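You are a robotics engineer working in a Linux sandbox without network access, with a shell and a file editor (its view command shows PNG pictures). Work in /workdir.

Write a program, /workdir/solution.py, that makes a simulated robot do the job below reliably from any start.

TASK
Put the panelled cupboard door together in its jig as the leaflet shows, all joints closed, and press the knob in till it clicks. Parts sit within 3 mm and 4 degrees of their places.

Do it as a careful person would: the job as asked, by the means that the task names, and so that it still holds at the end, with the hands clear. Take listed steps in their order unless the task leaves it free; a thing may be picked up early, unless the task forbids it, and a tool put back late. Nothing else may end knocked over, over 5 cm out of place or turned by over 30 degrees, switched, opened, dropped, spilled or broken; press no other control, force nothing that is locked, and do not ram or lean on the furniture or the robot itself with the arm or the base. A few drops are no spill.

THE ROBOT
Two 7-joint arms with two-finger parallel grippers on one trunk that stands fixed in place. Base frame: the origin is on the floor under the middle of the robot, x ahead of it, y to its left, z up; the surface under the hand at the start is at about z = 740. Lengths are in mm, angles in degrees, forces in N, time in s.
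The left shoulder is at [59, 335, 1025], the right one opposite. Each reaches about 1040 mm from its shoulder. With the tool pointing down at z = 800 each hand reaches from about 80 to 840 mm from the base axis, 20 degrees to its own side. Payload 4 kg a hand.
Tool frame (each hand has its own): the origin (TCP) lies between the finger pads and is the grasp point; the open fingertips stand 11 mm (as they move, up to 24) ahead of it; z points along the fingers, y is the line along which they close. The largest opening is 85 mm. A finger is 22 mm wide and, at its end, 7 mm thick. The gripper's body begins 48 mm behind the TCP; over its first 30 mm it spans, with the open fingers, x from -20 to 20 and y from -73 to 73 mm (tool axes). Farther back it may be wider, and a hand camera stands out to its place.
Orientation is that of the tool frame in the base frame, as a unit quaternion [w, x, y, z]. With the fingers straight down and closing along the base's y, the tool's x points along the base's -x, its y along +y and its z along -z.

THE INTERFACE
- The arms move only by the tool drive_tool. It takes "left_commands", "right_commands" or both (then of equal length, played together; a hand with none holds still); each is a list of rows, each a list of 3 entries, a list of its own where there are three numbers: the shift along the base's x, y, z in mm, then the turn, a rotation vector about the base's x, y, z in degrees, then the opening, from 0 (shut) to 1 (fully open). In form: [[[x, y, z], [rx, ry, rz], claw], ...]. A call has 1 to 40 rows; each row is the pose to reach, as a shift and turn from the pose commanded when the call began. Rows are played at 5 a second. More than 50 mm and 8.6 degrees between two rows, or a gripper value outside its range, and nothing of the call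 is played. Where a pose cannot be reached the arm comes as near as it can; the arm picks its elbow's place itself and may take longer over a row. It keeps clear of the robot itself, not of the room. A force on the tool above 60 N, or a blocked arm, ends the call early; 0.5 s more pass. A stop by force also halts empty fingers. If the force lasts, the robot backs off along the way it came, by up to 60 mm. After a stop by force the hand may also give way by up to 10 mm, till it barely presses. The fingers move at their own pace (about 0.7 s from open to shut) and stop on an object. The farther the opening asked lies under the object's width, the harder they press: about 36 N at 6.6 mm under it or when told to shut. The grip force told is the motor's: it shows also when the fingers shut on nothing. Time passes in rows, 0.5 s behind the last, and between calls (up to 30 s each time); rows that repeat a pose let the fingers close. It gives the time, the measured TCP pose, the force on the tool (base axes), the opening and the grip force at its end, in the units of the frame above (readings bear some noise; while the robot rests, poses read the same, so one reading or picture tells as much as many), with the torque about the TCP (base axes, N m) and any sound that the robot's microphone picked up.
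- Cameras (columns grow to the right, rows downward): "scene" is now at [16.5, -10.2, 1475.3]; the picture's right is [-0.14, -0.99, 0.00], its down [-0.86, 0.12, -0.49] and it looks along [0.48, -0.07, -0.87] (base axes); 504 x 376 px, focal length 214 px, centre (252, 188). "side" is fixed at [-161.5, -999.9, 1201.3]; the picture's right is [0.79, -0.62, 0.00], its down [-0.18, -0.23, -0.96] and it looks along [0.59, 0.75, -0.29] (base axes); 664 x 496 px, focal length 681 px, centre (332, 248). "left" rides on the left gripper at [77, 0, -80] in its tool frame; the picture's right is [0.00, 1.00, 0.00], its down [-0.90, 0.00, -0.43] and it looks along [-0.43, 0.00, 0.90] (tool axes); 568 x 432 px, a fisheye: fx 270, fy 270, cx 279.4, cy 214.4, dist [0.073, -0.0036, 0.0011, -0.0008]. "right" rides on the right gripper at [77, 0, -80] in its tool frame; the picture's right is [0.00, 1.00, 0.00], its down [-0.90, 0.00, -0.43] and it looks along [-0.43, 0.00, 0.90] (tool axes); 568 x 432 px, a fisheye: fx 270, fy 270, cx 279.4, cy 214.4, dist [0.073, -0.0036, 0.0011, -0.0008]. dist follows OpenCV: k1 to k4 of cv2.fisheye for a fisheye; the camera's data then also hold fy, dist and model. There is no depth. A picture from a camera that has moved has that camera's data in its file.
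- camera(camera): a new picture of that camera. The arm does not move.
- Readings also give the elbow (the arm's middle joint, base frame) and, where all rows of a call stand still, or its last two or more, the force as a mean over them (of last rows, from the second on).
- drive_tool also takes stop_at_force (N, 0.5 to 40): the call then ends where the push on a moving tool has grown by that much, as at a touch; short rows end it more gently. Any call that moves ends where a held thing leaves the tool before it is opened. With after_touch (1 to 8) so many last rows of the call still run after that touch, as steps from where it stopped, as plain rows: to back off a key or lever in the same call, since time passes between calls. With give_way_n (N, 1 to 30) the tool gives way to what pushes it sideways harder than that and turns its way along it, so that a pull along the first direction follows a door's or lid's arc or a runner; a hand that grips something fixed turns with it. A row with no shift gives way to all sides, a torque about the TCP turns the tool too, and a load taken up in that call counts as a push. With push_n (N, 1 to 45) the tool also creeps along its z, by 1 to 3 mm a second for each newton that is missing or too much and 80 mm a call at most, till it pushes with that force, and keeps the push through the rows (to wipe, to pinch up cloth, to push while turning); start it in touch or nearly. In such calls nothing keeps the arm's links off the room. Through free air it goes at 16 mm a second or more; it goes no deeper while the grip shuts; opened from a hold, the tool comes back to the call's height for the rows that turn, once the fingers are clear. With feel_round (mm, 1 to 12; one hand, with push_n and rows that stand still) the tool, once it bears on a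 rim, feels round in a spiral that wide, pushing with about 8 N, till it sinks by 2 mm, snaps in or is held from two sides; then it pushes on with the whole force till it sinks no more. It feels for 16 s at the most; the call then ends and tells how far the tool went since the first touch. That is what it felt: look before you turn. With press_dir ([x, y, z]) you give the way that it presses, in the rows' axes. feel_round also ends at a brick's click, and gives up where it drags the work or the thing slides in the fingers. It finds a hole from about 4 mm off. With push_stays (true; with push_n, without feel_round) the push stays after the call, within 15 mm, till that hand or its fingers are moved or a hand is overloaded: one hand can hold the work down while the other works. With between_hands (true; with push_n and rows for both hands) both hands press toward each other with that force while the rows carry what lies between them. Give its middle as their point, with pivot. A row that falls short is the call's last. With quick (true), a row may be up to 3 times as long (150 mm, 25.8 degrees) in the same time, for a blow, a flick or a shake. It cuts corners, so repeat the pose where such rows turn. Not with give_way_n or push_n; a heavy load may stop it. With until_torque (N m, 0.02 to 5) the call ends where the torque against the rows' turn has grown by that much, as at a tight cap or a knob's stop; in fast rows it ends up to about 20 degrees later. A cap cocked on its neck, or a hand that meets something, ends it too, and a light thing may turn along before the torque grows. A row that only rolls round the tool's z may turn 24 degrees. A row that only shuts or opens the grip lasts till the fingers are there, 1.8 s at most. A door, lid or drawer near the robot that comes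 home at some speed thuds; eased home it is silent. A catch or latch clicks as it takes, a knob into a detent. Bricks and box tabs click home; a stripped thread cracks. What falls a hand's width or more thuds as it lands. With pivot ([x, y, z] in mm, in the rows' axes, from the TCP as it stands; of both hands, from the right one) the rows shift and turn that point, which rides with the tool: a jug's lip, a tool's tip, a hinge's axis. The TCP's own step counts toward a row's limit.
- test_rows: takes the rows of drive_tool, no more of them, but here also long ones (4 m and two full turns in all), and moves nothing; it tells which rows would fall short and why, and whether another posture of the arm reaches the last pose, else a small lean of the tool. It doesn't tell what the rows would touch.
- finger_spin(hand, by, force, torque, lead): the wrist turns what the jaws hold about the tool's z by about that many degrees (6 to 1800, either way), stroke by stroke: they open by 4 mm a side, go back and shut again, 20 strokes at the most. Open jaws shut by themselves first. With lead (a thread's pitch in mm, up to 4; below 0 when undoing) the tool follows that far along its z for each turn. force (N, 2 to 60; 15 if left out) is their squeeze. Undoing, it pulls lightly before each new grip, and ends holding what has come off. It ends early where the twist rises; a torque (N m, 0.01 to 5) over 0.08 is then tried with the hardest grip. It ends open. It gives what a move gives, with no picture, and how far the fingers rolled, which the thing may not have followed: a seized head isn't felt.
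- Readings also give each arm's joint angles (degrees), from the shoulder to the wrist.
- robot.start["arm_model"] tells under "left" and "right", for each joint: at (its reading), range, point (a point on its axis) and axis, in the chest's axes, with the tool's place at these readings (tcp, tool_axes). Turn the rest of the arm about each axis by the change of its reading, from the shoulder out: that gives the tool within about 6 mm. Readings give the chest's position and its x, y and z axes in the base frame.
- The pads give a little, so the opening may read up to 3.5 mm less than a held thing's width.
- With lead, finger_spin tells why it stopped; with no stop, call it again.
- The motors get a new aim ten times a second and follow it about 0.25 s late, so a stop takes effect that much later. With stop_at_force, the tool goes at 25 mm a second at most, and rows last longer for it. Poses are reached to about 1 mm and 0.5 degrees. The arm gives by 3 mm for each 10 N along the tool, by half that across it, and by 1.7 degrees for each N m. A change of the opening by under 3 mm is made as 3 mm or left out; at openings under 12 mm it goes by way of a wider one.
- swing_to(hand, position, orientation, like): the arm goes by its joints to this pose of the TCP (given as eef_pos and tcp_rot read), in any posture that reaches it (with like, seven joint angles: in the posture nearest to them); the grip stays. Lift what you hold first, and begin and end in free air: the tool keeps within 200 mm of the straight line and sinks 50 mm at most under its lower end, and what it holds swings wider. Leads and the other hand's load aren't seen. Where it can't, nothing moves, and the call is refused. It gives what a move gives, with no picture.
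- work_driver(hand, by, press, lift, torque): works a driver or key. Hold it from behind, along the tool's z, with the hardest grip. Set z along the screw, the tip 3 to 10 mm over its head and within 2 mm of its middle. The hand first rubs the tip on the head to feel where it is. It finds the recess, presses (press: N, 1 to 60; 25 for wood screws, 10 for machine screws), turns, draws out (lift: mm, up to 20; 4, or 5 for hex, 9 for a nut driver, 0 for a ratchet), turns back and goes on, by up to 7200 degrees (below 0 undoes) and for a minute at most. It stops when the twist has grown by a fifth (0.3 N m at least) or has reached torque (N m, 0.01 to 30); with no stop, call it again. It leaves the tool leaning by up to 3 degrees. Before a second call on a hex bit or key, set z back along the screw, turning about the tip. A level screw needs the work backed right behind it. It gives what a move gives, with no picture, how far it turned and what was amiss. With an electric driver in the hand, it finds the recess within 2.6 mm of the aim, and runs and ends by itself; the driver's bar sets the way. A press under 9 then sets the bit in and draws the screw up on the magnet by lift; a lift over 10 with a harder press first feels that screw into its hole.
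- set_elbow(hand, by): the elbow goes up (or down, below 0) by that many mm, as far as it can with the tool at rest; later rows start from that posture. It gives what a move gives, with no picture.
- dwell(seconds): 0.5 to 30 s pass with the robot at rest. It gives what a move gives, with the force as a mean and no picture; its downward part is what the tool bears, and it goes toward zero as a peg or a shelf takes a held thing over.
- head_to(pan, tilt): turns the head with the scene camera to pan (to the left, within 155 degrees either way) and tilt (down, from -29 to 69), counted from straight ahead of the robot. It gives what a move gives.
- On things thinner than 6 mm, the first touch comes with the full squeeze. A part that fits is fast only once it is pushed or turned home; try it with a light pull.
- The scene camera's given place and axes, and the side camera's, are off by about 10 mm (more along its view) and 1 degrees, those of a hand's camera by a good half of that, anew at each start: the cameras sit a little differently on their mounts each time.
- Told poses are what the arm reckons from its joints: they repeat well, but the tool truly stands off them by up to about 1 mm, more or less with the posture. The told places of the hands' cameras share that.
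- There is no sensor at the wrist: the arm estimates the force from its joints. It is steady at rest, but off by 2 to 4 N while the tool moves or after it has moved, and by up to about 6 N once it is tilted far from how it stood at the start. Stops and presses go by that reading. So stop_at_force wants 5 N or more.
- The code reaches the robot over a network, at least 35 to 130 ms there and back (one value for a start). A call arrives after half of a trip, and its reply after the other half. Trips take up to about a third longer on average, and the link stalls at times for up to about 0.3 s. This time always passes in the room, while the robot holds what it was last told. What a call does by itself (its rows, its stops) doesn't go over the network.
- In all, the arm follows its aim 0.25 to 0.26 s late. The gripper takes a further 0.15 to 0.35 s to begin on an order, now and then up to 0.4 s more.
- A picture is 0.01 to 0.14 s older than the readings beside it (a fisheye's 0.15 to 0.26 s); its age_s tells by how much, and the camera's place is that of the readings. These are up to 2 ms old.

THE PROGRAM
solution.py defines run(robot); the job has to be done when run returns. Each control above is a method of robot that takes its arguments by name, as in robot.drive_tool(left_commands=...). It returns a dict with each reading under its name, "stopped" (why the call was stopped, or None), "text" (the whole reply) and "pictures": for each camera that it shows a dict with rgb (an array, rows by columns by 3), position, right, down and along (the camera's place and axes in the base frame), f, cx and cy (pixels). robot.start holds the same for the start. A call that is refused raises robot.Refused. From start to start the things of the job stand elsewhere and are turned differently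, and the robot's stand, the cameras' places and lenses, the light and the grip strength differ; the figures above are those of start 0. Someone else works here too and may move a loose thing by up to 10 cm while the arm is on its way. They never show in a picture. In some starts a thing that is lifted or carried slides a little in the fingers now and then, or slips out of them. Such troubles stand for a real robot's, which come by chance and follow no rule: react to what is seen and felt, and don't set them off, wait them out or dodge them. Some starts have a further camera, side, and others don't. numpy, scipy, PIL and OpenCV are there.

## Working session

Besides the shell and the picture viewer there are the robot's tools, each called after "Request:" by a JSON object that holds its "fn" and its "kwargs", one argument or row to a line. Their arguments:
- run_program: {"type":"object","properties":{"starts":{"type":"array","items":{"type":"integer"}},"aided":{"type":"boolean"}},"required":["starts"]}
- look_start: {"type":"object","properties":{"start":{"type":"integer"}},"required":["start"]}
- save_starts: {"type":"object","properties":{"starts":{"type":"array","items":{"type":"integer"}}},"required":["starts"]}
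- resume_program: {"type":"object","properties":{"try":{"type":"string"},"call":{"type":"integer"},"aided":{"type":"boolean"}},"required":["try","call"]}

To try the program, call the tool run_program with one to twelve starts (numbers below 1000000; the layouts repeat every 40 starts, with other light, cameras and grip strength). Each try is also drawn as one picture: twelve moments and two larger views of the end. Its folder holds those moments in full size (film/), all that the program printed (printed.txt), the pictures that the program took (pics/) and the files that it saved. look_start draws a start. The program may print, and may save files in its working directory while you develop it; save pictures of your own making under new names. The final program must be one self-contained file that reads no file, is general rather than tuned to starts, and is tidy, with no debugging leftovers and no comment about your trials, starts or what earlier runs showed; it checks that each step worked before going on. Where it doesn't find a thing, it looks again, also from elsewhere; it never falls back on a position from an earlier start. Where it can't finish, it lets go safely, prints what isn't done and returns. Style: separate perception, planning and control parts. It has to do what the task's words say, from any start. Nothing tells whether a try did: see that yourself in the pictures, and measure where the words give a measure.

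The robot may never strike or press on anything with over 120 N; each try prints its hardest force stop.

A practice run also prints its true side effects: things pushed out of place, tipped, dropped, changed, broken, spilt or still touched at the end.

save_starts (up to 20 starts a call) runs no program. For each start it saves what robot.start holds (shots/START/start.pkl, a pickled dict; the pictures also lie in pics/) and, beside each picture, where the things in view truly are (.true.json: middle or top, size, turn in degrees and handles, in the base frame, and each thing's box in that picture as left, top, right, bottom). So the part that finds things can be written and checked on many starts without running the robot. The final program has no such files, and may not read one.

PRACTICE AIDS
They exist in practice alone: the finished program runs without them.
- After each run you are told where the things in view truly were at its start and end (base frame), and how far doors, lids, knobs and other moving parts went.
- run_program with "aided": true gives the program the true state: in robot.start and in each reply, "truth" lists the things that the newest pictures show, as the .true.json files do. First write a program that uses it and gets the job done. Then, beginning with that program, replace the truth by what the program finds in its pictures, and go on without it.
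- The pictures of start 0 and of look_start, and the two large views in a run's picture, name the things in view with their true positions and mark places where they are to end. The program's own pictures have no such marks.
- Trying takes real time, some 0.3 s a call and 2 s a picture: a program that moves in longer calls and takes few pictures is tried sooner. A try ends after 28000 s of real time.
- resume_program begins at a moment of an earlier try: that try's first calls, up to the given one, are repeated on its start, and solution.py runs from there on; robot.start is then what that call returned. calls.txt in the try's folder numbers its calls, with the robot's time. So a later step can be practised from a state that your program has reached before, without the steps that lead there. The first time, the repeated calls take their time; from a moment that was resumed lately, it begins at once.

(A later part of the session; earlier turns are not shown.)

```bash
cd /workdir; cat dev/lg.sh; for s in 121 126; do echo == $s; grep -nE "DROP|TROUBLE|INSTALL|LAY|HANDOVER|CLOSED|SHOVE|STRAY|TAKE" runs/029_start$s/log.txt | tail -32 | cut -c1-170; done
```

```text
#!/bin/bash
# lg.sh RUN from to [pattern]
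awk -v a=$2 -v b=$3 '{n=$0; sub(/^\[ */,"",n); n=n+0; if (n>=a && n<=b) print}' /workdir/runs/$1/log.txt | grep -E "${4:-DROP|TROUBLE|STRAY|TAKE|LAY|shut|CLOSED|place|feel|snap|SHOVE|STOPPED}" | cut -c1-${W:-165}
== 121
209:[479] DROP panel [ 682.72 -264.1   904.1 ] [ 0.   0.  46.2]
210:[481] TROUBLE the panel slipped out of the right hand (last fit 0.83 189)
224:[515] INSTALL right panel 0.0
225:[515] TAKE panel [ 613.41 -263.71  808.51] -1 cost 0.0 toolz [ 0.    0.21 -0.98] w 14 open 30 
239:[553] CLOSED right panel
241:[553] INSTALL left panel 0.1
242:[553] TAKE panel [ 683.35 -260.81  808.51] -1 cost 0.1 toolz [ 0.    0.41 -0.91] w 14 open 30 
257:[598] CLOSED left panel
259:[598] INSTALL top stile 2.6
260:[598] TAKE drilled stile [629.56 222.26 750.  ] 1 cost 0.1 toolz [-0.34 -0.04 -0.94] w 36 open 52 
266:[614] HANDOVER [467.97   0.   910.  ] [0.5  0.87 0.  ] [ 6.55  0.   17.99] [-34.59 -12.62   0.  ]
279:[657] CLOSED top stile
281:[657] INSTALL knob 0.0
282:[657] TAKE knob [502.18  55.18 753.88] 1 cost 0.0 toolz [ 0.52  0.01 -0.86] w 29 open 45 
288:[669] DROP knob [516.36  40.48 815.  ] [ 12.97 -15.22  27.42]
289:[671] TROUBLE the knob slipped out of the left hand (last fit 0.89 68)
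302:[744] STRAY knob [516.36  40.48] None
317:[785] TROUBLE no knob can be found (last fit 0.42 146)
325:[818] SHOVE knob [383.01  52.14 750.51]
339:[864] INSTALL knob 0.2
340:[864] TAKE knob [412.94  50.45 754.38] 1 cost 0.2 toolz [ 0.52 -0.03 -0.86] w 29 open 45 
349:[883] TROUBLE the knob slipped out of the left hand (last fit 0.91 68)
362:[948] STRAY knob [552.46  76.18] None
380:[1016] TROUBLE no knob can be found (last fit 0.14 178)
397:[1080] STRAY knob [552.46  76.18] None
415:[1148] TROUBLE no knob can be found (last fit 0.16 177)
429:[1214] STRAY knob [552.46  76.18] None
447:[1284] TROUBLE no knob can be found (last fit 0.14 177)
457:[1354] STRAY knob [552.46  76.18] None
479:[1438] TROUBLE no knob can be found (last fit 0.29 176)
488:[1504] STRAY knob [552.46  76.18] None
506:[1572] TROUBLE no knob can be found (last fit 0.15 177)
== 126
189:[432] TAKE panel [ 733.32 -314.7   808.49] -1 cost 0.0 toolz [ 0.    0.21 -0.98] w 14 open 30 
195:[446] DROP panel [ 697.46 -280.17  860.29] [-35.81  34.89   1.94]
246:[560] TROUBLE the right panel does not go in (last fit 0.59 187)
261:[605] CLOSED right panel
263:[605] INSTALL left panel 0.3
264:[605] TAKE panel [ 663.42 -315.1   808.5 ] -1 cost 0.1 toolz [ 0.    0.41 -0.91] w 14 open 30 
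278:[639] CLOSED left panel
280:[639] INSTALL top stile 2.4
281:[639] TAKE drilled stile [575.98 197.9  750.  ] 1 cost 0.5 toolz [ 0.34 -0.03 -0.94] w 36 open 52 
287:[654] HANDOVER [518.92   0.   910.  ] [0.5  0.87 0.  ] [36.55  0.   17.99] [ -4.59 -12.62   0.  ]
300:[700] CLOSED top stile
302:[700] TAKE knob [ 474.34 -200.02  753.29] -1 cost 0.1 toolz [ 0.19  0.17 -0.97] w 29 open 45 rough
308:[716] DROP knob [ 473.63 -200.25  804.81] [ 0.    0.   18.14]
309:[718] TROUBLE the knob slipped out of the right hand (last fit 0.89 74)
317:[758] SHOVE knob [ 426.64 -239.76  749.71]
326:[803] SHOVE knob [ 426.37 -239.57  749.71]
335:[841] SHOVE knob [ 426.2  -239.88  749.67]
347:[887] TAKE knob [ 452.42 -251.58  752.5 ] -1 cost 0.1 toolz [ 0.25 -0.11 -0.96] w 29 open 45 rough
353:[897] LAY knob [478.92 -45.23 754.  ] [ 0.97  0.   -0.24]
356:[899] TROUBLE the knob slipped out of the right hand (last fit 0.89 74)
364:[959] STRAY knob [ 480.17 -167.24] None
379:[1006] TROUBLE no knob can be found (last fit 0.18 140)
386:[1061] STRAY knob [ 480.17 -167.24] None
401:[1108] TROUBLE no knob can be found (last fit 0.20 142)
408:[1164] STRAY knob [ 480.17 -167.24] None
423:[1211] TROUBLE no knob can be found (last fit 0.19 150)
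430:[1266] STRAY knob [ 480.17 -167.24] None
445:[1313] TROUBLE no knob can be found (last fit 0.18 160)
452:[1369] STRAY knob [ 480.17 -167.24] None
467:[1416] TROUBLE no knob can be found (last fit 0.17 150)
474:[1472] STRAY knob [ 480.17 -167.24] None
489:[1521] TROUBLE no knob can be found (last fit 0.20 160)
```

```bash
cd /workdir && sed -n 340,352p runs/029_start121/log.txt | cut -c1-220; sed -n 347,358p runs/029_start126/log.txt | cut -c1-220; grep -c . runs/029_start121/calls.txt; cat dev/tail.py | head -80
```

```text
[864] TAKE knob [412.94  50.45 754.38] 1 cost 0.2 toolz [ 0.52 -0.03 -0.86] w 29 open 45 
[871]   place [ 0.91 -0.28 -0.01] [ 0.16 -0.63 -0.02] match 0.91 68
[873]   feel left (10.0,) False went [  0.    0.3 -33.6] left [-0.25 -0.1  -0.08] F [-1.1  0.8 -2.4]
[874]   shut left 28.8 28.4 [-1.2  0.7 -2.5]
[875]   feel left (12,) False went [ 0.  -0.4 11.6] left [-0.15  0.3   0.02] F [-0.7  0.1 -3.8]
[876]   taken option 0 gap 28.4 [ 32.  40. -32. 128.  99.  45.  36.]
[882]   STOPPED: stopped (left hand): the held thing left the tool; the commanded pose is now the measured one
[882]   SOUND thud, thud
[883]   SOUND thud
[883] TROUBLE the knob slipped out of the left hand (last fit 0.91 68)
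[884]   snap 884
[916]   post [-0.51 -0.7   0.5 ] [-0.5  -0.71  0.5 ]
[921]   post [-0.53  0.69  0.49] [-0.5   0.71  0.5 ]
[887] TAKE knob [ 452.42 -251.58  752.5 ] -1 cost 0.1 toolz [ 0.25 -0.11 -0.96] w 29 open 45 rough
[892]   place [ 0.43 -0.43  0.03] [ 0.02  0.54 -0.21] match 0.89 74
[894]   feel right (10.0,) False went [  0.3  -0.4 -33.7] left [ 0.2   0.63 -0.11] F [1.3 1.  0.2]
[895]   shut right 28.8 28.8 [1.2 0.8 0.4]
[896]   feel right (12,) False went [ 0.2  0.5 12.2] left [ 0.3   0.13 -0.31] F [-0.5  0.   0.2]
[897]   taken option 0 gap 28.8 [ -5.  35. -34. 126.  70.  32.  71.]
[897] LAY knob [478.92 -45.23 754.  ] [ 0.97  0.   -0.24]
[898]   STOPPED: stopped (right hand): the held thing left the tool; the commanded pose is now the measured one
[899]   SOUND thud, thud, thud, thud
[899] TROUBLE the knob slipped out of the right hand (last fit 0.89 74)
[900]   snap 899
[930]   post [-0.72  0.07  0.69] [-0.71  0.    0.71]
1574


# ---------------- dev only ----------------
import pickle as _pk, time as _time, traceback as _tb, os as _os, functools as _ft
np.set_printoptions(precision=2, suppress=True, linewidth=200)
_LOG = []
_N = [0]
_REC = []
_SNAPS = {}
def _ncalls(): return (_SNAP[2] if _SNAP else 0) + sum(not isinstance(t[2], tuple) for t in _REC[0].tape)
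def dlog(*a):
    _LOG.append('[%3d] ' % _N[0] + ' '.join(str(x) for x in a))
    if _os.environ.get('ECHO'): print(_LOG[-1])
class _Rec:
    def __init__(s, robot):
        s._r = robot; s.first = robot.start; s.start = _SNAP[0] if _SNAP else robot.start; s.Refused = robot.Refused; s.tape = []; _REC[:] = [s]
    def __getattr__(s, name):
        def f(**kw):
            _N[0] += 1
            try: rep = getattr(s._r, name)(**kw)
            except s.Refused as e:
                s.tape.append((name, kw, ('refused', str(e)))); dlog('REFUSED', name, e); raise
            s.tape.append((name, kw, rep))
            if rep.get('stopped') and 'as was asked' not in rep['stopped']: dlog('  STOPPED:', rep['stopped'][:200])
            if name == 'test_rows' and 'short' in rep['text']: dlog('  oracle:', rep['text'][:170])
            if rep.get('heard'): dlog('  SOUND', rep['heard'])
            return rep
        return f
def _rv(T): return Rotation.from_matrix(T[:3, :3]).as_rotvec(degrees=True)
def _wrap(owner, name, after=None, before=None):
    g = owner if isinstance(owner, dict) else None
    old = g[name] if g is not None else getattr(owner, name)
    @_ft.wraps(old)
    def new(*a, **k):
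        st = before(*a, **k) if before else None
        r = old(*a, **k)
        if after: after(r, st, *a, **k)
        return r
    if g is not None: g[name] = new
    else: setattr(owner, name, new)
_G = globals()
exec(_HOOKS)
_JOINER = []
_wrap(Joiner, '__init__', after=lambda r, s, me, *a: _JOINER.append(me))
def _snap(*a, **k):
    if not any(h.load for h in _JOINER[-1].rig.hands.values()) and _ncalls() not in _SNAPS: _SNAPS[_ncalls()] = _snapshot(_JOINER[-1]); dlog('  snap', _ncalls())
if not _os.environ.get('REPLAY'):
    _wrap(Joiner, 'advance', before=_snap); _wrap(Scout, 'take_stock', before=_snap)
if _SNAP:
    def _resume(me):
        me.rig.read(_REC[0].first); _restore(me.rig, me.scene, _SNAP[1])
        me.up_to_date = _SNAP[1].get('fresh', True); me.fixtures = list(me.scene.clutter)
        if len(me.scene.furniture) < 2: me.scene.furniture.append(obstacle('wall', me.scene.furniture[0].T, (125, 210), span(900), (0, 900)))
        _restore_scout(me, _SNAP[1])
        if '_after_resume' in _G: _after_resume(_JOINER[-1])
    Scout.get_bearings = _resume
def _plain(v):
    if isinstance(v, dict): return {k: _plain(x) for k, x in v.items() if k not in ('pictures', 'text')}
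    if isinstance(v, (list, tuple)): return [_plain(x) for x in v]
    return v.tolist() if hasattr(v, 'tolist') else v
_run = run
def run(robot):
    rec = _Rec(robot); t0 = _time.process_time()
    try: _run(rec)
    except BaseException as e:
        if not isinstance(e, StopIteration): print(_tb.format_exc()[-1200:])
        dlog(_tb.format_exc())
        if _os.environ.get('ECHO'): raise
    finally:
        if not _os.environ.get('REPLAY'):
            dlog('cpu', round(_time.process_time() - t0), 'clock', [t[2]['clock'] for t in rec.tape if isinstance(t[2], dict) and 'clock' in t[2]][-1:], 'pics', sum(t[0] == 'camera' for t in rec.tape))
            open('log.txt', 'w').write('\n'.join(_LOG) + '\n')
            _pk.dump((rec.first, rec.tape), open('tape.pkl', 'wb')); _pk.dump((_plain(rec.start), _SNAPS), open('snaps.pkl', 'wb'))
```

```bash
cd /workdir && head -c 29500 src/p3_planning.py
```

```text
# =============================================================================
# Planning
# =============================================================================

# ---- What an arm reaches -----------------------------------------------------

LEFT, RIGHT = 1, -1
SHOULDER = np.array([60.0, 335.0, 1025.0])
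UPPER_ARM, FOREARM, WRIST_TO_TCP = 420.8, 314.4, 309.4
REACH = 731.0
JOINT_LIMITS = np.array([168, 120, 168, 141, 168, 113, 168])
BENT_WRIST = 14.0  # a swing cannot end with the wrist straighter than this
SWIVELS, BENDS = np.array(list(itertools.product(range(-40, 81, 15), (1, -1))), float).T


def shoulder(side):
    return SHOULDER * (1, side, 1)


def wrists(poses):
    return poses[..., :3, 3] - WRIST_TO_TCP * poses[..., :3, 2]


def signed_angle(a, b, axis):
    return np.degrees(np.arctan2((np.cross(a, b) * axis).sum(-1), (a * b).sum(-1)))


def postures(side, poses):
    """Joint angles for each pose, swivel of the elbow and bend of the wrist, and how far each wrist is out."""
    mirror = np.array([1.0, side, 1.0])
    along, across = (poses[:, None, :3, 2] * mirror), -side * poses[:, None, :3, 1] * mirror
    wrist = (wrists(poses) * mirror - SHOULDER)[:, None]
    reach, line = np.linalg.norm(wrist, axis=-1, keepdims=True), unit(wrist)
    foot = (UPPER_ARM ** 2 - FOREARM ** 2 + reach ** 2) / (2 * reach)
    up, angles = unit(Z - line[..., 2:] * line), np.radians(SWIVELS)[:, None]
    elbow = foot * line + np.sqrt(np.maximum(UPPER_ARM ** 2 - foot ** 2, 1)) * (
        np.cos(angles) * up + np.sin(angles) * np.cross(up, line))
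    upper, fore = unit(elbow), unit(wrist - elbow)
    second, fourth = unit(np.cross(Z, upper)), unit(np.cross(upper, fore))
    sixth = unit(np.cross(fore, along)) * BENDS[:, None]
    joints = [(Y, second, -Z), (Z, upper, second), (second, fourth, upper), (upper, fore, fourth),
              (fourth, sixth, fore), (fore, along, sixth), (sixth, across, along)]
    return np.stack([signed_angle(*joint) for joint in joints], -1), reach[:, 0, 0]


def excess(value, start, scale):
    return (np.maximum(value - start, 0) / scale) ** 2


def strains(side, poses):
    """How awkward each pose is in each posture; infinite where it is out of reach."""
    joints, reach = postures(side, poses)
    q = np.abs(joints)
    cost = (excess(reach, 690, 45)[:, None] + excess(q[..., 3], 125, 15) + excess(q[..., 5], 95, 20)
            + excess(q[..., [0, 2, 4]], 125, 40).sum(-1) + 0.6 * excess(-q[..., 5], -25, 20)
            + excess(q[..., 6], 145, 30) + 0.5 * ((SWIVELS - 20) / 50) ** 2)
    wrist = wrists(poses)
    cost += (excess(-wrist[:, 0], -260, 45) * (side * wrist[:, 1] < 330) + excess(-side * wrist[:, 1], 0, 160))[:, None]
    return np.where((reach > REACH)[:, None] | (q > JOINT_LIMITS).any(-1), np.inf, cost), joints


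def strain(side, poses):
    poses = np.asarray(poses)
    return strains(side, poses.reshape(-1, 4, 4))[0].min(1).reshape(poses.shape[:-2])


def wrist_flips(a, b):
    return a[..., 5] * b[..., 5] < 0


def best_postures(side, poses, now, laden=False, later=None):
    """Postures at the first pose from which the further ones are easily reached, the best first.

    A laden wrist is loath to bend the other way, now or when it carries its load to a later pose.
    """
    cost, joints = strains(side, np.asarray(poses))
    wraps = (np.abs(np.diff(joints, axis=0)) > 150).any((0, 2))
    first = joints[0]
    cost = cost.max(0) + 5 * wraps + np.linalg.norm(first - now, axis=1) / (200 if laden else 400)
    cost += 4 * laden * wrist_flips(first, now) + np.where(np.abs(first[:, 5]) < BENT_WRIST, np.inf, 0)
    if later is not None:
        effort, ends = strains(side, later[None])
        onward = effort + np.linalg.norm(ends - first[:, None], axis=-1) / 200 + 4 * wrist_flips(ends, first[:, None])
        cost += np.minimum(onward.min(1), 20)
    return [first[k] for k in np.argsort(cost) if np.isfinite(cost[k])]


class Chain:
    """An arm's joint axes, as the robot tells them at the start."""

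    def __init__(self, model, chest, tool):
        self.at, self.tool = np.array(model["at"], float), tool
        self.points = apply(chest, model["point"])
        self.axes = unit(np.array(model["axis"]) @ chest[:3, :3].T)

    def forward(self, joints):
        """The tool's poses and the elbow's places for rows of joint angles."""
        T = np.tile(np.eye(4), (len(joints), 1, 1))
        for k, (point, axis) in enumerate(zip(self.points, self.axes)):
            if k == 3:
                elbows = T[:, :3, :3] @ point + T[:, :3, 3]
            step = np.tile(np.eye(4), (len(joints), 1, 1))
            step[:, :3, :3] = Rotation.from_rotvec(np.outer(joints[:, k] - self.at[k], axis), degrees=True).as_matrix()
            step[:, :3, 3] = point - step[:, :3, :3] @ point
            T = T @ step
        return T @ self.tool, elbows


# ---- What a hand would meet --------------------------------------------------

class Boxes:
    """The boxes of some bodies, as arrays."""

    def __init__(self, bodies):
        bodies = list(bodies)
        corners = [body.shape.boxes for body in bodies]
        self.centres = np.concatenate([apply(body.T, c.mean(1)) for body, c in zip(bodies, corners)])
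        self.axes = np.concatenate([np.tile(body.T[:3, :3], (len(c), 1, 1)) for body, c in zip(bodies, corners)])
        self.halves = np.concatenate([(c[:, 1] - c[:, 0]) / 2 for c in corners])


def clearance(poses, carried, fixed, cap=25.0):
    """For each pose, the least gap (up to the cap) between the boxes it carries and the fixed ones."""
    poses = np.asarray(poses).reshape(-1, 4, 4)
    centres = np.einsum("pij,mj->pmi", poses[:, :3, :3], carried.centres) + poses[:, None, :3, 3]
    offsets = np.einsum("pmfi,fij->pmfj", centres[:, :, None] - fixed.centres, fixed.axes)
    rough = np.linalg.norm(np.maximum(np.abs(offsets) - fixed.halves, 0), axis=-1)
    p, m, f = np.nonzero(rough < cap + np.linalg.norm(carried.halves, axis=1)[:, None])
    own = (fixed.axes[f].transpose(0, 2, 1) @ poses[p, :3, :3] @ carried.axes[m]).transpose(0, 2, 1)
    other = np.broadcast_to(np.eye(3), own.shape)
    crossed = np.cross(own[:, :, None], other[:, None]).reshape(-1, 9, 3)
    axes = unit(np.concatenate([own, other, crossed], 1))
    gaps = (np.abs(np.einsum("nai,ni->na", axes, offsets[p, m, f]))
            - np.einsum("nai,ni->na", np.abs(axes), fixed.halves[f])
            - np.einsum("nak,nk->na", np.abs(axes @ own.transpose(0, 2, 1)), carried.halves[m]))
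    gaps[np.linalg.norm(axes, axis=-1) < 0.9] = -np.inf
    least = np.full(len(poses), float(cap))
    np.minimum.at(least, p, gaps.max(1))
    return least


@lru_cache(maxsize=None)
def hand_boxes(gap):
    return Boxes([Body("hand", np.eye(4), hand_shape(round(gap)))])


def part_boxes(part, T=np.eye(4)):
    return Boxes([part.at(T)])


def sweep(T, way, step=12.0):
    """The poses on a straight move from T by this vector, ends included."""
    count = int(np.linalg.norm(way) / step) + 2
    return between(T, shift(way) @ T, np.linspace(0, 1, count))


# ---- Ways through free air ---------------------------------------------------

FREE_AIR = 32.0
LEVERS = np.array([11.0, 12.0, 8.0, 9.0, 5.0, 6.0, 2.5])  # about how far a degree of each joint moves a load
TRUNK = [obstacle("robot", np.eye(4), (-200, 140), span(130), (0, 1560)),
         obstacle("robot", np.eye(4), (-200, 125), span(400), (0, 1060))]


def home(side):
    return shift((400, 480 * side, 1050)) @ turn(Z, 45 * side) @ DOWN


def within_reach(side, T):
    """The pose, drawn in toward the shoulder on the level if it is too far."""
    arm = wrists(T) - shoulder(side)
    allowed = np.sqrt(max((REACH - 2) ** 2 - arm[2] ** 2, 100 ** 2))
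    return shift(-arm * (1, 1, 0) * max(1 - allowed / np.linalg.norm(arm[:2]), 0)) @ T


def way_out(side, T, carried, fixed):
    """The end of a short, clear, straight move from T into free air; T itself if it is there already."""
    room = clearance(T, carried, fixed, FREE_AIR)[0]
    best = (room, T)
    for length, direction in itertools.product((25, 50, 80, 120), (Z, -T[:3, 2], -X, unit(Z - X), unit(Z + side * Y))):
        if best[0] >= FREE_AIR:
            break
        poses = sweep(T, direction * length, 8)
        rooms = clearance(poses, carried, fixed, FREE_AIR)
        if rooms.min() > min(room - 1.5, 12) and rooms[-1] > best[0] + 2 and np.isfinite(strain(side, poses[-1])):
            best = (rooms[-1], poses[-1])
    return best[1]


class Airway:
    """Finds ways in joint space for one arm and what it carries."""

    def __init__(self, chain, carried, fixed, laden, random):
        self.chain, self.carried, self.fixed, self.laden, self.random = chain, carried, fixed, laden, random
        self.girth = 52.0

    def forearm_room(self, tools, elbows):
        wrist = wrists(tools)
        forearm = (wrist + np.linspace(0, 1, 5)[:, None, None] * (elbows - wrist)).reshape(-1, 3)
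        offsets = np.einsum("pfi,fij->pfj", forearm[:, None] - self.fixed.centres, self.fixed.axes)
        return np.linalg.norm(np.maximum(np.abs(offsets) - self.fixed.halves, 0), axis=-1).min(1).reshape(5, -1).min(0)

    def clear(self, joints, margin):
        """Which postures leave the forearm free, and the hand as much room as margin(tool poses) asks."""
        tools, elbows = self.chain.forward(joints)
        return (self.forearm_room(tools, elbows) > self.girth) & (clearance(tools, self.carried, self.fixed, 20) >= margin(tools))

    def legs(self, a, b):
        """The postures from a to b; a laden wrist bends over to its other side with the other joints at rest."""
        if not (self.laden and wrist_flips(a, b)):
            return [a, b]
        crossing = np.tile(a + (b - a) * a[5] / (a[5] - b[5]), (2, 1))
        crossing[:, 5] = (BENT_WRIST + 1) * np.sign([a[5], b[5]])
        return [a, *crossing, b]

    def find(self, start, goal, brink, rounds):
        """Postures to pass, start and goal among them, or None.  With a brink, the tool keeps low and behind it."""
        ends = self.chain.forward(np.array([start, goal]))[0]
        room = clearance(ends, self.carried, self.fixed)
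        self.girth = min(self.girth, self.forearm_room(*self.chain.forward(start[None]))[0] - 3)

        def margin(tools):
            places = tools[:, :3, 3]
            away = np.linalg.norm(places[:, None] - ends[:, :3, 3], axis=-1)
            wanted = np.minimum((np.maximum(room - 4, np.minimum(room - 1, 2)) + 0.12 * away).min(1), 20)
            if brink is not None:
                wanted[places[:, 0] < min(brink, ends[:, 0, 3].min() - 12)] = np.inf
                wanted[places[:, 2] > max(BENCH + 280, ends[:, 2, 3].max() + 50)] = np.inf
            return wanted

        def joined(a, b):
            legs = self.legs(a, b)
            joints = np.concatenate([np.linspace(p, q, int(np.abs(q - p) @ LEVERS / 16) + 2) for p, q in zip(legs, legs[1:])])
            return self.clear(joints[::5], margin).all() and self.clear(joints, margin).all()

        stops = [] if joined(start, goal) else self.detour(start, goal, joined, margin, rounds)
        if stops is None:
            return None
        stops = [start, *stops, goal]
        return [start] + [q for a, b in zip(stops, stops[1:]) for q in self.legs(a, b)[1:]]

    def scattered(self, centres, margin):
        """Clear postures about the given ones at which a swing may end."""
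        scatter = self.random.normal(size=centres.shape) * (25, 20, 15, 25, 20, 25, 15)
        stops = centres + scatter * self.random.uniform(0.15, 1.3, (len(centres), 1))
        stops = stops[(np.abs(stops) < JOINT_LIMITS).all(1) & (stops[:, 3] > 15) & (np.abs(stops[:, 5]) > BENT_WRIST)]
        return stops[self.clear(stops, margin)] if len(stops) else stops

    def detour(self, start, goal, joined, margin, rounds):
        """Postures by way of which start and goal are joined, or None: one if that will do, else trees grow from both."""
        stops = self.scattered(np.linspace(start, goal, 1000), lambda tools: np.maximum(margin(tools), 20))
        lengths = np.linalg.norm((stops - start) * LEVERS, axis=1) + np.linalg.norm((goal - stops) * LEVERS, axis=1)
        lengths += 2000 * self.laden * (wrist_flips(stops, start) & wrist_flips(stops, goal))
        trees = [[start]], [[goal]]
        for stop in stops[np.argsort(lengths)[:90]]:
            links = [joined(end, stop) for end in (start, goal)]
            if all(links):
                return [stop]
            for tree in itertools.compress(trees, links):
                tree.append(tree[0] + [stop])

        def gap(a, b):
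            return np.linalg.norm((a - b) * LEVERS)

        for _ in range(rounds):
            small, large = sorted(trees, key=len)
            branch = small[self.random.integers(len(small))]
            for stop in self.scattered(np.tile(branch[-1], (12, 1)), margin)[:3]:
                if joined(branch[-1], stop):
                    small.append(branch + [stop])
                    for other in sorted(large, key=lambda other: gap(other[-1], stop))[:2]:
                        if joined(stop, other[-1]):
                            way = small[-1] + other[::-1]
                            return shortened(way if small is trees[0] else way[::-1], joined)[1:-1]
        return None

    def too_wide(self, a, b):
        """Whether the tool strays too far from a straight line, or turns too far, for one swing between these postures."""
        tools = self.chain.forward(np.linspace(a, b, 13))[0]
        places = tools[:, :3, 3]
        bulge = np.linalg.norm(places - np.linspace(places[0], places[-1], 13), axis=1).max()
        turns = distance(tools[0], tools[-1])[1] > 90 and abs(halfway(a, b)[5]) >= BENT_WRIST
        return turns or bulge > 120 or places[:, 2].min() < places[[0, -1], 2].min() - 25


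def shortened(way, joined):
    """The way without the stops that it can do without."""
    if len(way) < 3:
        return way
    farthest = next((k for k in range(len(way) - 1, 1, -1) if joined(way[0], way[k])), 1)
    return way[:1] + shortened(way[farthest:], joined)


def halfway(a, b):
    """A posture about midway between two, at which a swing may end."""
    return max((a + share * (b - a) for share in (0.5, 0.4, 0.6, 0.3, 0.7)), key=lambda q: min(abs(q[5]), BENT_WRIST))


# ---- Where to look from ------------------------------------------------------

def sphere_points(count):
    k = np.arange(count) + 0.5
    z, angle = 1 - 2 * k / count, k * np.pi * (3 - np.sqrt(5))
    return np.column_stack([np.sqrt(1 - z * z) * np.cos(angle), np.sqrt(1 - z * z) * np.sin(angle), z])


SIGHT_LINES = sphere_points(400)
AIM = inv(CAMERA @ turn(X, 9))


def bearing(azimuth, elevation):
    """The direction toward an eye; at azimuth 0 it is on the robot's side, at 90 on the left."""
    a, e = np.radians([azimuth, elevation])
    return np.array([-np.cos(a) * np.cos(e), np.sin(a) * np.cos(e), np.sin(e)])


def survey_poses(side):
    """Tool poses from which a hand's camera looks down on its half of the bench."""
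    stations = (((380, 370, 1110), 0), ((620, 330, 1080), -5), ((600, 60, 1075), -12), ((370, 90, 1110), 0))
    return [shift(np.multiply(eye, (1, side, 1))) @ turn(Y, tilt) @ turn(Z, 25 * side) @ DOWN @ shift(-CAMERA[:3, 3])
            for eye, tilt in stations]


def calibration_poses(side, jig):
    """Tool poses that show the jig from several sides, with the camera rolled differently in each."""
    poses = []
    for azimuth, elevation, yaw in ((0, 58, 25), (55, 48, 65), (25, 38, 95), (5, 58, 125), (0, 82, 175)):
        line = bearing(azimuth * side, elevation)
        poses.append(frame(turn(Z, yaw * side)[:3, 1], -line, jig.position + 30 * Z + 250 * line) @ AIM)
    return poses


def viewpoints(side, now, points, toward, away, bodies, fixed, cone=40):
    """Tool poses whose camera sees the points from about this direction and distance, with their costs."""
    points = np.atleast_2d(points)
    focus = points.mean(0)
    lines = np.concatenate([[unit(toward)], SIGHT_LINES])
    angles = np.degrees(np.arccos(np.clip(lines @ unit(toward), -1, 1)))
    rolls = np.array([turn(Z, angle) for angle in range(0, 360, 20)])
    poses, costs = [], []
    for line, angle in zip(lines[angles < cone], angles[angles < cone]):
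        blocked = np.any([hidden(points, focus + line * away, body, 0.0) for body in bodies], 0).mean()
        for stretch in (1.0, 1.35):
            poses.append(frame(X + 0.01 * Y, -line, focus + line * away * stretch) @ rolls @ AIM)
            costs += [(angle / 22) ** 2 + 7 * blocked + 3 * (stretch - 1)] * len(rolls)
    poses = np.concatenate(poses)
    swing = Rotation.from_matrix(poses[:, :3, :3] @ now[:3, :3].T).magnitude()
    costs = np.array(costs) + 0.7 * strain(side, poses) + 0.25 * swing
    order = np.argsort(costs)[:np.isfinite(costs).sum()]
    found = []
    for first in range(0, len(order), 120):
        batch = order[first:first + 120]
        for k in batch[clearance(poses[batch], hand_boxes(FULL_GAP), fixed) > 18]:
            if all(distance(poses[k], T)[1] > 25 for _, T in found):
                found.append((costs[k], poses[k]))
        if len(found) >= 5:
            break
    return found[:5]


# ---- Grips -------------------------------------------------------------------

class Grip:
    """A place of the tool in a part's frame, the width it shuts on, and how little it is liked.

    A rough grip does not hold the part truly enough for a joint; it serves to lay it elsewhere.
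    """

    def __init__(self, T, width, cost, rough=False):
        self.T, self.width, self.cost, self.rough = T, width, cost, rough


HALF_TURNS = [np.eye(4), turn(X, 180), turn(Y, 180), turn(Z, 180)]
KNOB_ROLLS = [turn(X, angle) for angle in range(0, 360, 20)]
SYMMETRIES = {"plain stile": HALF_TURNS[::2], "drilled stile": HALF_TURNS[:1], "end rail": HALF_TURNS[::2],
              "middle rail": HALF_TURNS, "panel": HALF_TURNS, "knob": KNOB_ROLLS}


def pinch(tip, approach, closing, tilt, width):
    """The tool with its fingertips at a point, tilted from the approach about the line they close along."""
    along = turn(closing, tilt)[:3, :3] @ approach
    return frame(np.cross(closing, along), along, np.asarray(tip) - fingertip(width) * along)


def bar_grips(places, tilts, liked_tilt):
    """Grips across a bar's thickness from an edge, and across its width from a face, also leaning sideways."""
    for (place, cost), tilt in itertools.product(places, tilts):
        corner, slope = 11 * abs(np.sin(np.radians(tilt))), np.tan(np.radians(tilt))
        cost += 0.5 * ((abs(tilt) - liked_tilt) / 45) ** 2 + excess(abs(tilt), 45, 15)
        depth = WIDTH / 2 - 4 - corner
        yield Grip(pinch((place - slope * depth, -depth, 0), -Y, -Z, tilt, THICKNESS), THICKNESS, cost)
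        depth = THICKNESS / 2 - 2.5 - corner
        for lean in (0, -8, 8, -15, 15):
            width, tip = WIDTH + abs(lean) / 7, (place - slope * depth, 0, 0.45 * abs(lean) - depth)
            T = about(tip, turn(X, lean)) @ pinch(tip, -Z, Y, tilt, width)
            yield Grip(T, width, cost + abs(lean) / 5, lean != 0)


def panel_grips():
    """Grips on the faces from the upper edge or a side, and across the raised field from one face."""
    for place, tilt in itertools.product((0, -12, 12, -22, 22), range(-48, 49, 12)):
        T = pinch((place, PANEL_HEIGHT / 2 - 42, 0), -Y, Z, tilt, FIELD_THICKNESS)
        yield Grip(T, FIELD_THICKNESS, 0.5 * (tilt / 45) ** 2 + abs(place) / 60)
    for place, tilt in itertools.product((0, 28), (0, -24, 24)):
        T = pinch((PANEL_WIDTH / 2 - 40, place, 0), -X, Z, tilt, FIELD_THICKNESS)
        yield Grip(T, FIELD_THICKNESS, 1 + 0.5 * (tilt / 45) ** 2)
    for place, tilt in itertools.product((0, 20), (0, -20, 20)):
        tip = (0, place, PANEL_EDGE / 2 + 11 * abs(np.sin(np.radians(tilt))))
        yield Grip(pinch(tip, -Z, X, tilt, FIELD_WIDTH), FIELD_WIDTH, 4 + place / 20 + abs(tilt) / 5)


def knob_grips():
    """Grips across the head, and from end to end."""
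    for angle, (depth, aside, cost) in itertools.product(range(0, 181, 15), ((8, 0, 0), (4.5, 0, 1.5), (4.5, -6, 2), (4.5, 6, 2))):
        T = pinch(depth * turn(Y, angle)[:3, 0], X, Y, angle, 2 * HEAD_RADIUS) @ shift(aside * X)
        yield Grip(T, 2 * HEAD_RADIUS, cost + 0.5 * ((angle - 40) / 60) ** 2, depth < 8 or angle > 50)
    length = PIN_TIP - HEAD_BACK
    for droop, tilt in itertools.product((0, 12), (0, -20, 20)):
        tip = (0, 0, 11 * abs(np.sin(np.radians(tilt))) - 7.5)
        T = shift(X * (HEAD_BACK + length / 2)) @ turn(Y, -droop) @ pinch(tip, -Z, X, tilt, length)
        yield Grip(T, length, 3 + abs(tilt) / 20, True)


@lru_cache(maxsize=None)
def grips_of(kind):
    if kind == "knob":
        basic, copies = knob_grips(), KNOB_ROLLS[:1]
    elif kind == "panel":
        basic, copies = panel_grips(), HALF_TURNS
    elif kind.endswith("stile"):
        places = [(0, 0.0), (-30, 0.4), (30, 0.4), (-72, 1.0), (72, 1.0)]
        basic, copies = bar_grips(places, (0, -20, 20, -40, 40), 0), HALF_TURNS[:2]
    else:
        places = [(12, 0.0), (-12, 0.0), (32, 0.4), (-32, 0.4), (44, 1.2), (-44, 1.2)]
        basic, copies = bar_grips(places, (0, -15, 15, -30, 30, -45, 45, -55, 55), 45), HALF_TURNS[:2]
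    return [Grip(copy @ grip.T @ flip, grip.width, grip.cost, grip.rough) for grip in basic
            for copy in copies for flip in (HALF_TURNS[0], HALF_TURNS[3])]


# ---- The door ----------------------------------------------------------------

class Slot:
    """A place in the door: the part's pose in the jig, its way in, and what guides it there."""

    def __init__(self, name, kind, T, way, travel, mates):
        self.name, self.kind, self.T, self.way, self.travel, self.mates = name, kind, T, way, travel, mates


def door_slots():
    shoulders = PLATE + WIDTH
    top = frame(Y, -X, Z * (shoulders + RAIL_LENGTH + WIDTH / 2))
    rails = ("right rail", "middle rail", "left rail")
    slots = [Slot("bottom stile", "plain stile", frame(-Y, -X, Z * (PLATE + WIDTH / 2)), -Z, JIG_TOP - PLATE, ())]
    for name, place in zip(rails, (-1, 0, 1)):
        T = frame(-Z if place > 0 else Z, -X, (0, place * RAIL_PITCH, shoulders + RAIL_LENGTH / 2))
        slots.append(Slot(name, "end rail" if place else "middle rail", T, -Z, TENON_LENGTH, ("bottom stile",)))
    for name, place, mates in (("right panel", -1, rails[:2]), ("left panel", 1, rails[1:])):
        T = frame(-Y, -X, (0, place * RAIL_PITCH / 2, shoulders - GROOVE_DEPTH + PANEL_HEIGHT / 2))
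        slots.append(Slot(name, "panel", T, -Z, GROOVE_DEPTH + RAIL_LENGTH + TENON_LENGTH, mates))
    slots.append(Slot("top stile", "drilled stile", top, -Z, TENON_LENGTH, rails))
    slots.append(Slot("knob", "knob", shift(apply(top, HOLE_PLACE) - COLLAR * X), X, PIN_TIP - COLLAR, ("top stile",)))
    return {slot.name: slot for slot in slots}


SLOTS = door_slots()
STAGES = [["bottom stile"], ["right rail", "middle rail", "left rail"], ["right panel", "left panel"],
          ["top stile"], ["knob"]]
HOVER = 5.0


def door_play(scene):
    """The jig and the door's parts, set to their true places, with the play that each has there."""
    frees = [Free(scene.jig, (0.001,) * 6)]
    for name, body in scene.door.items():
        body.T = scene.jig.T @ SLOTS[name].T
        foot = shift(np.r_[body.position[:2], BENCH + PLATE])
        frees.append(Free(body, (0.5, 0.5, 0.2, 0.1, 0.4, 0.15 if body.kind.endswith("stile") else 0.7), foot))
    return frees


def seat(slot, jig, door):
    """Where a part belongs, given where the parts that take it truly stand."""
    if slot.kind == "knob":
        return door["top stile"].T @ inv(SLOTS["top stile"].T) @ slot.T
    T = jig.T @ slot.T
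    if not slot.mates:
        return T
    if len(slot.mates) == 1:
        strayed = door[slot.mates[0]].T @ inv(jig.T @ SLOTS[slot.mates[0]].T)
        mortise = T[:3, 3] - Z * RAIL_LENGTH / 2
        return shift((apply(strayed, mortise) - mortise) * (1, 1, 0)) @ T
    mouth = np.array([RAIL_LENGTH / 2 + 8, 0, 0])
    truly = np.array([apply(door[name].T, mouth * np.sign(door[name].T[2, 0])) for name in slot.mates])
    line = truly[-1] - truly[0]
    yaw = signed_angle(jig.T[:3, 1], unit(line * (1, 1, 0)), Z)
    return pose(turn(Z, yaw)[:3, :3] @ T[:3, :3], np.r_[truly.mean(0)[:2], T[2, 3]])


# ---- Taking, passing and placing ---------------------------------------------

LIFT, PANEL_LIFT, RETREAT = 34.0, 50.0, 55.0


class Pick:
    """A way to take a part: the hand, its grip and opening, and how the part stands when gripped."""

    def __init__(self, side, grip, stance, opening, cost):
        self.side, self.grip, self.stance, self.opening, self.cost = side, grip, stance, opening, cost

    def tool(self, part):
        return part.T @ self.stance @ self.grip.T

    def lift(self, part):
        """Straight up; a standing panel is drawn out along its own height."""
        up = (part.T @ self.stance)[:3, 1]
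        return PANEL_LIFT * up * np.sign(up[2]) if part.kind == "panel" and abs(up[2]) > 0.9 else LIFT * Z

    def above(self, part):
        return within_reach(self.side, shift(self.lift(part)) @ self.tool(part))


def stances(part):
    """Other poses, with their costs, that come to the same or that the part takes up freely."""
    if part.kind == "knob":
        level = turn(X, signed_angle(part.T[:3, 2], Z - part.T[2, 0] * part.T[:3, 0], part.T[:3, 0]))
        return [(level @ roll, 0.0) for roll in KNOB_ROLLS]
    if part.kind == "panel" and abs(part.T[2, 1]) > 0.9:
        foot = -Y * np.sign(part.T[2, 1]) * (PANEL_HEIGHT - RACK_TOP + RACK_FLOOR) / 2
        return [(about(foot, turn(X, lean)), 0.4 * abs(lean)) for lean in (0, -1.2, 1.2, -2.1, 2.1)]
    return [(np.eye(4), 0.0)]


def hand_room(poses, gaps, fixed):
    """The clearance of the hand at each of the poses, with its own opening at each."""
    room = np.zeros(len(poses))
    for gap in set(gaps):
        room[gaps == gap] = clearance(poses[gaps == gap], hand_boxes(gap), fixed, 6.0)
    return room


def setbacks_at(part, side, tool):
    """How often this hand has failed to take the part in much this way."""
    return sum(side == failed and np.less(distance(tool, T), (30, 22)).all() for failed, T in part.setbacks)


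def picks(part, fixed, rough=True):
    """All ways to take a part from where it is, the best first."""
    grips = [grip for grip in grips_of(part.kind) if rough or not grip.rough]
    options = [Pick(None, grip, stance, 0, cost + grip.cost) for stance, cost in stances(part) for grip in grips]
    options = [option for option in options if option.tool(part)[2, 2] < -0.25]
    if not options:
        return []
    tools, widths = np.array([o.tool(part) for o in options]), np.array([o.grip.width for o in options])
    lifts = [np.array([shift(1.5 * Z + share * o.lift(part)) for o in options]) @ tools for share in (0, 0.35, 0.7, 1)]
    efforts = {side: np.maximum(strain(side, tools), strain(side, lifts[1])) for side in (LEFT, RIGHT)}
    left = np.flatnonzero(np.isfinite(np.minimum(*efforts.values())))
    left = left[hand_room(tools[left], widths[left], fixed) > 1.2]
    found = []
    for spare, extra in ((16, 0.0), (9, 0.8), (6, 2.5)):
        room = np.min([hand_room(poses[left], widths[left] + spare, fixed) for poses in lifts], axis=0)
        for k, gap in zip(left[room > 1.5], room[room > 1.5]):
            option, cost = options[k], options[k].cost + extra + excess(-gap, -4, 4)
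            found += [Pick(side, option.grip, option.stance, min(widths[k] + spare, FULL_GAP - 3),
                           cost + effort[k] + 3 * setbacks_at(part, side, tools[k]))
                      for side, effort in efforts.items() if np.isfinite(effort[k])]
        left = left[room <= 1.5]
    return sorted(found, key=lambda pick: pick.cost)


def release_gap(grip):
    return grip.width + (10 if grip.width < FIELD_WIDTH else 6)


def placing_cost(side, grip, goal, way, travel, fixed):
    """How awkward it is to bring a gripped part to a goal along a way, and to let go there."""
    tool = goal @ grip.T
    if tool[2, 2] > 0.05:
        return np.inf
    coming, leaving = sweep(tool, -way * (travel + HOVER + 6), 25), sweep(tool, -tool[:3, 2] * RETREAT, 28)
    cost = strain(side, np.concatenate([coming, leaving])).max()
    if not np.isfinite(cost):
        return np.inf
    room = min(clearance(coming, hand_boxes(grip.width), fixed).min(),
               clearance(leaving, hand_boxes(release_gap(grip)), fixed).min())
    return cost + excess(-room, -4, 4) + 0.5 * (tool[2, 0] > 0.3) if room > 1.2 else np.inf


def placings(side, grips, slot, goal, fixed):
    """For each grip that allows it, the least cost of seating the part and the symmetry to use."""
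    found = {}
    for grip in grips:
        options = [(placing_cost(side, grip, goal @ symmetry, slot.way, slot.travel, fixed), k)
                   for k, symmetry in enumerate(SYMMETRIES[slot.kind])]
        cost, k = min(options)
        if np.isfinite(cost):
            found[grip] = cost, SYMMETRIES[slot.kind][k]
    return found


class Plan:
    """How a part gets into its slot; with a meeting pose it changes hands there."""

    def __init__(self, part, slot, pick, grip, symmetry, cost, meeting=None):
        self.part, self.slot, self.pick, self.grip = part, slot, pick, grip
        self.symmetry, self.cost, self.meeting = symmetry, cost, meet
```

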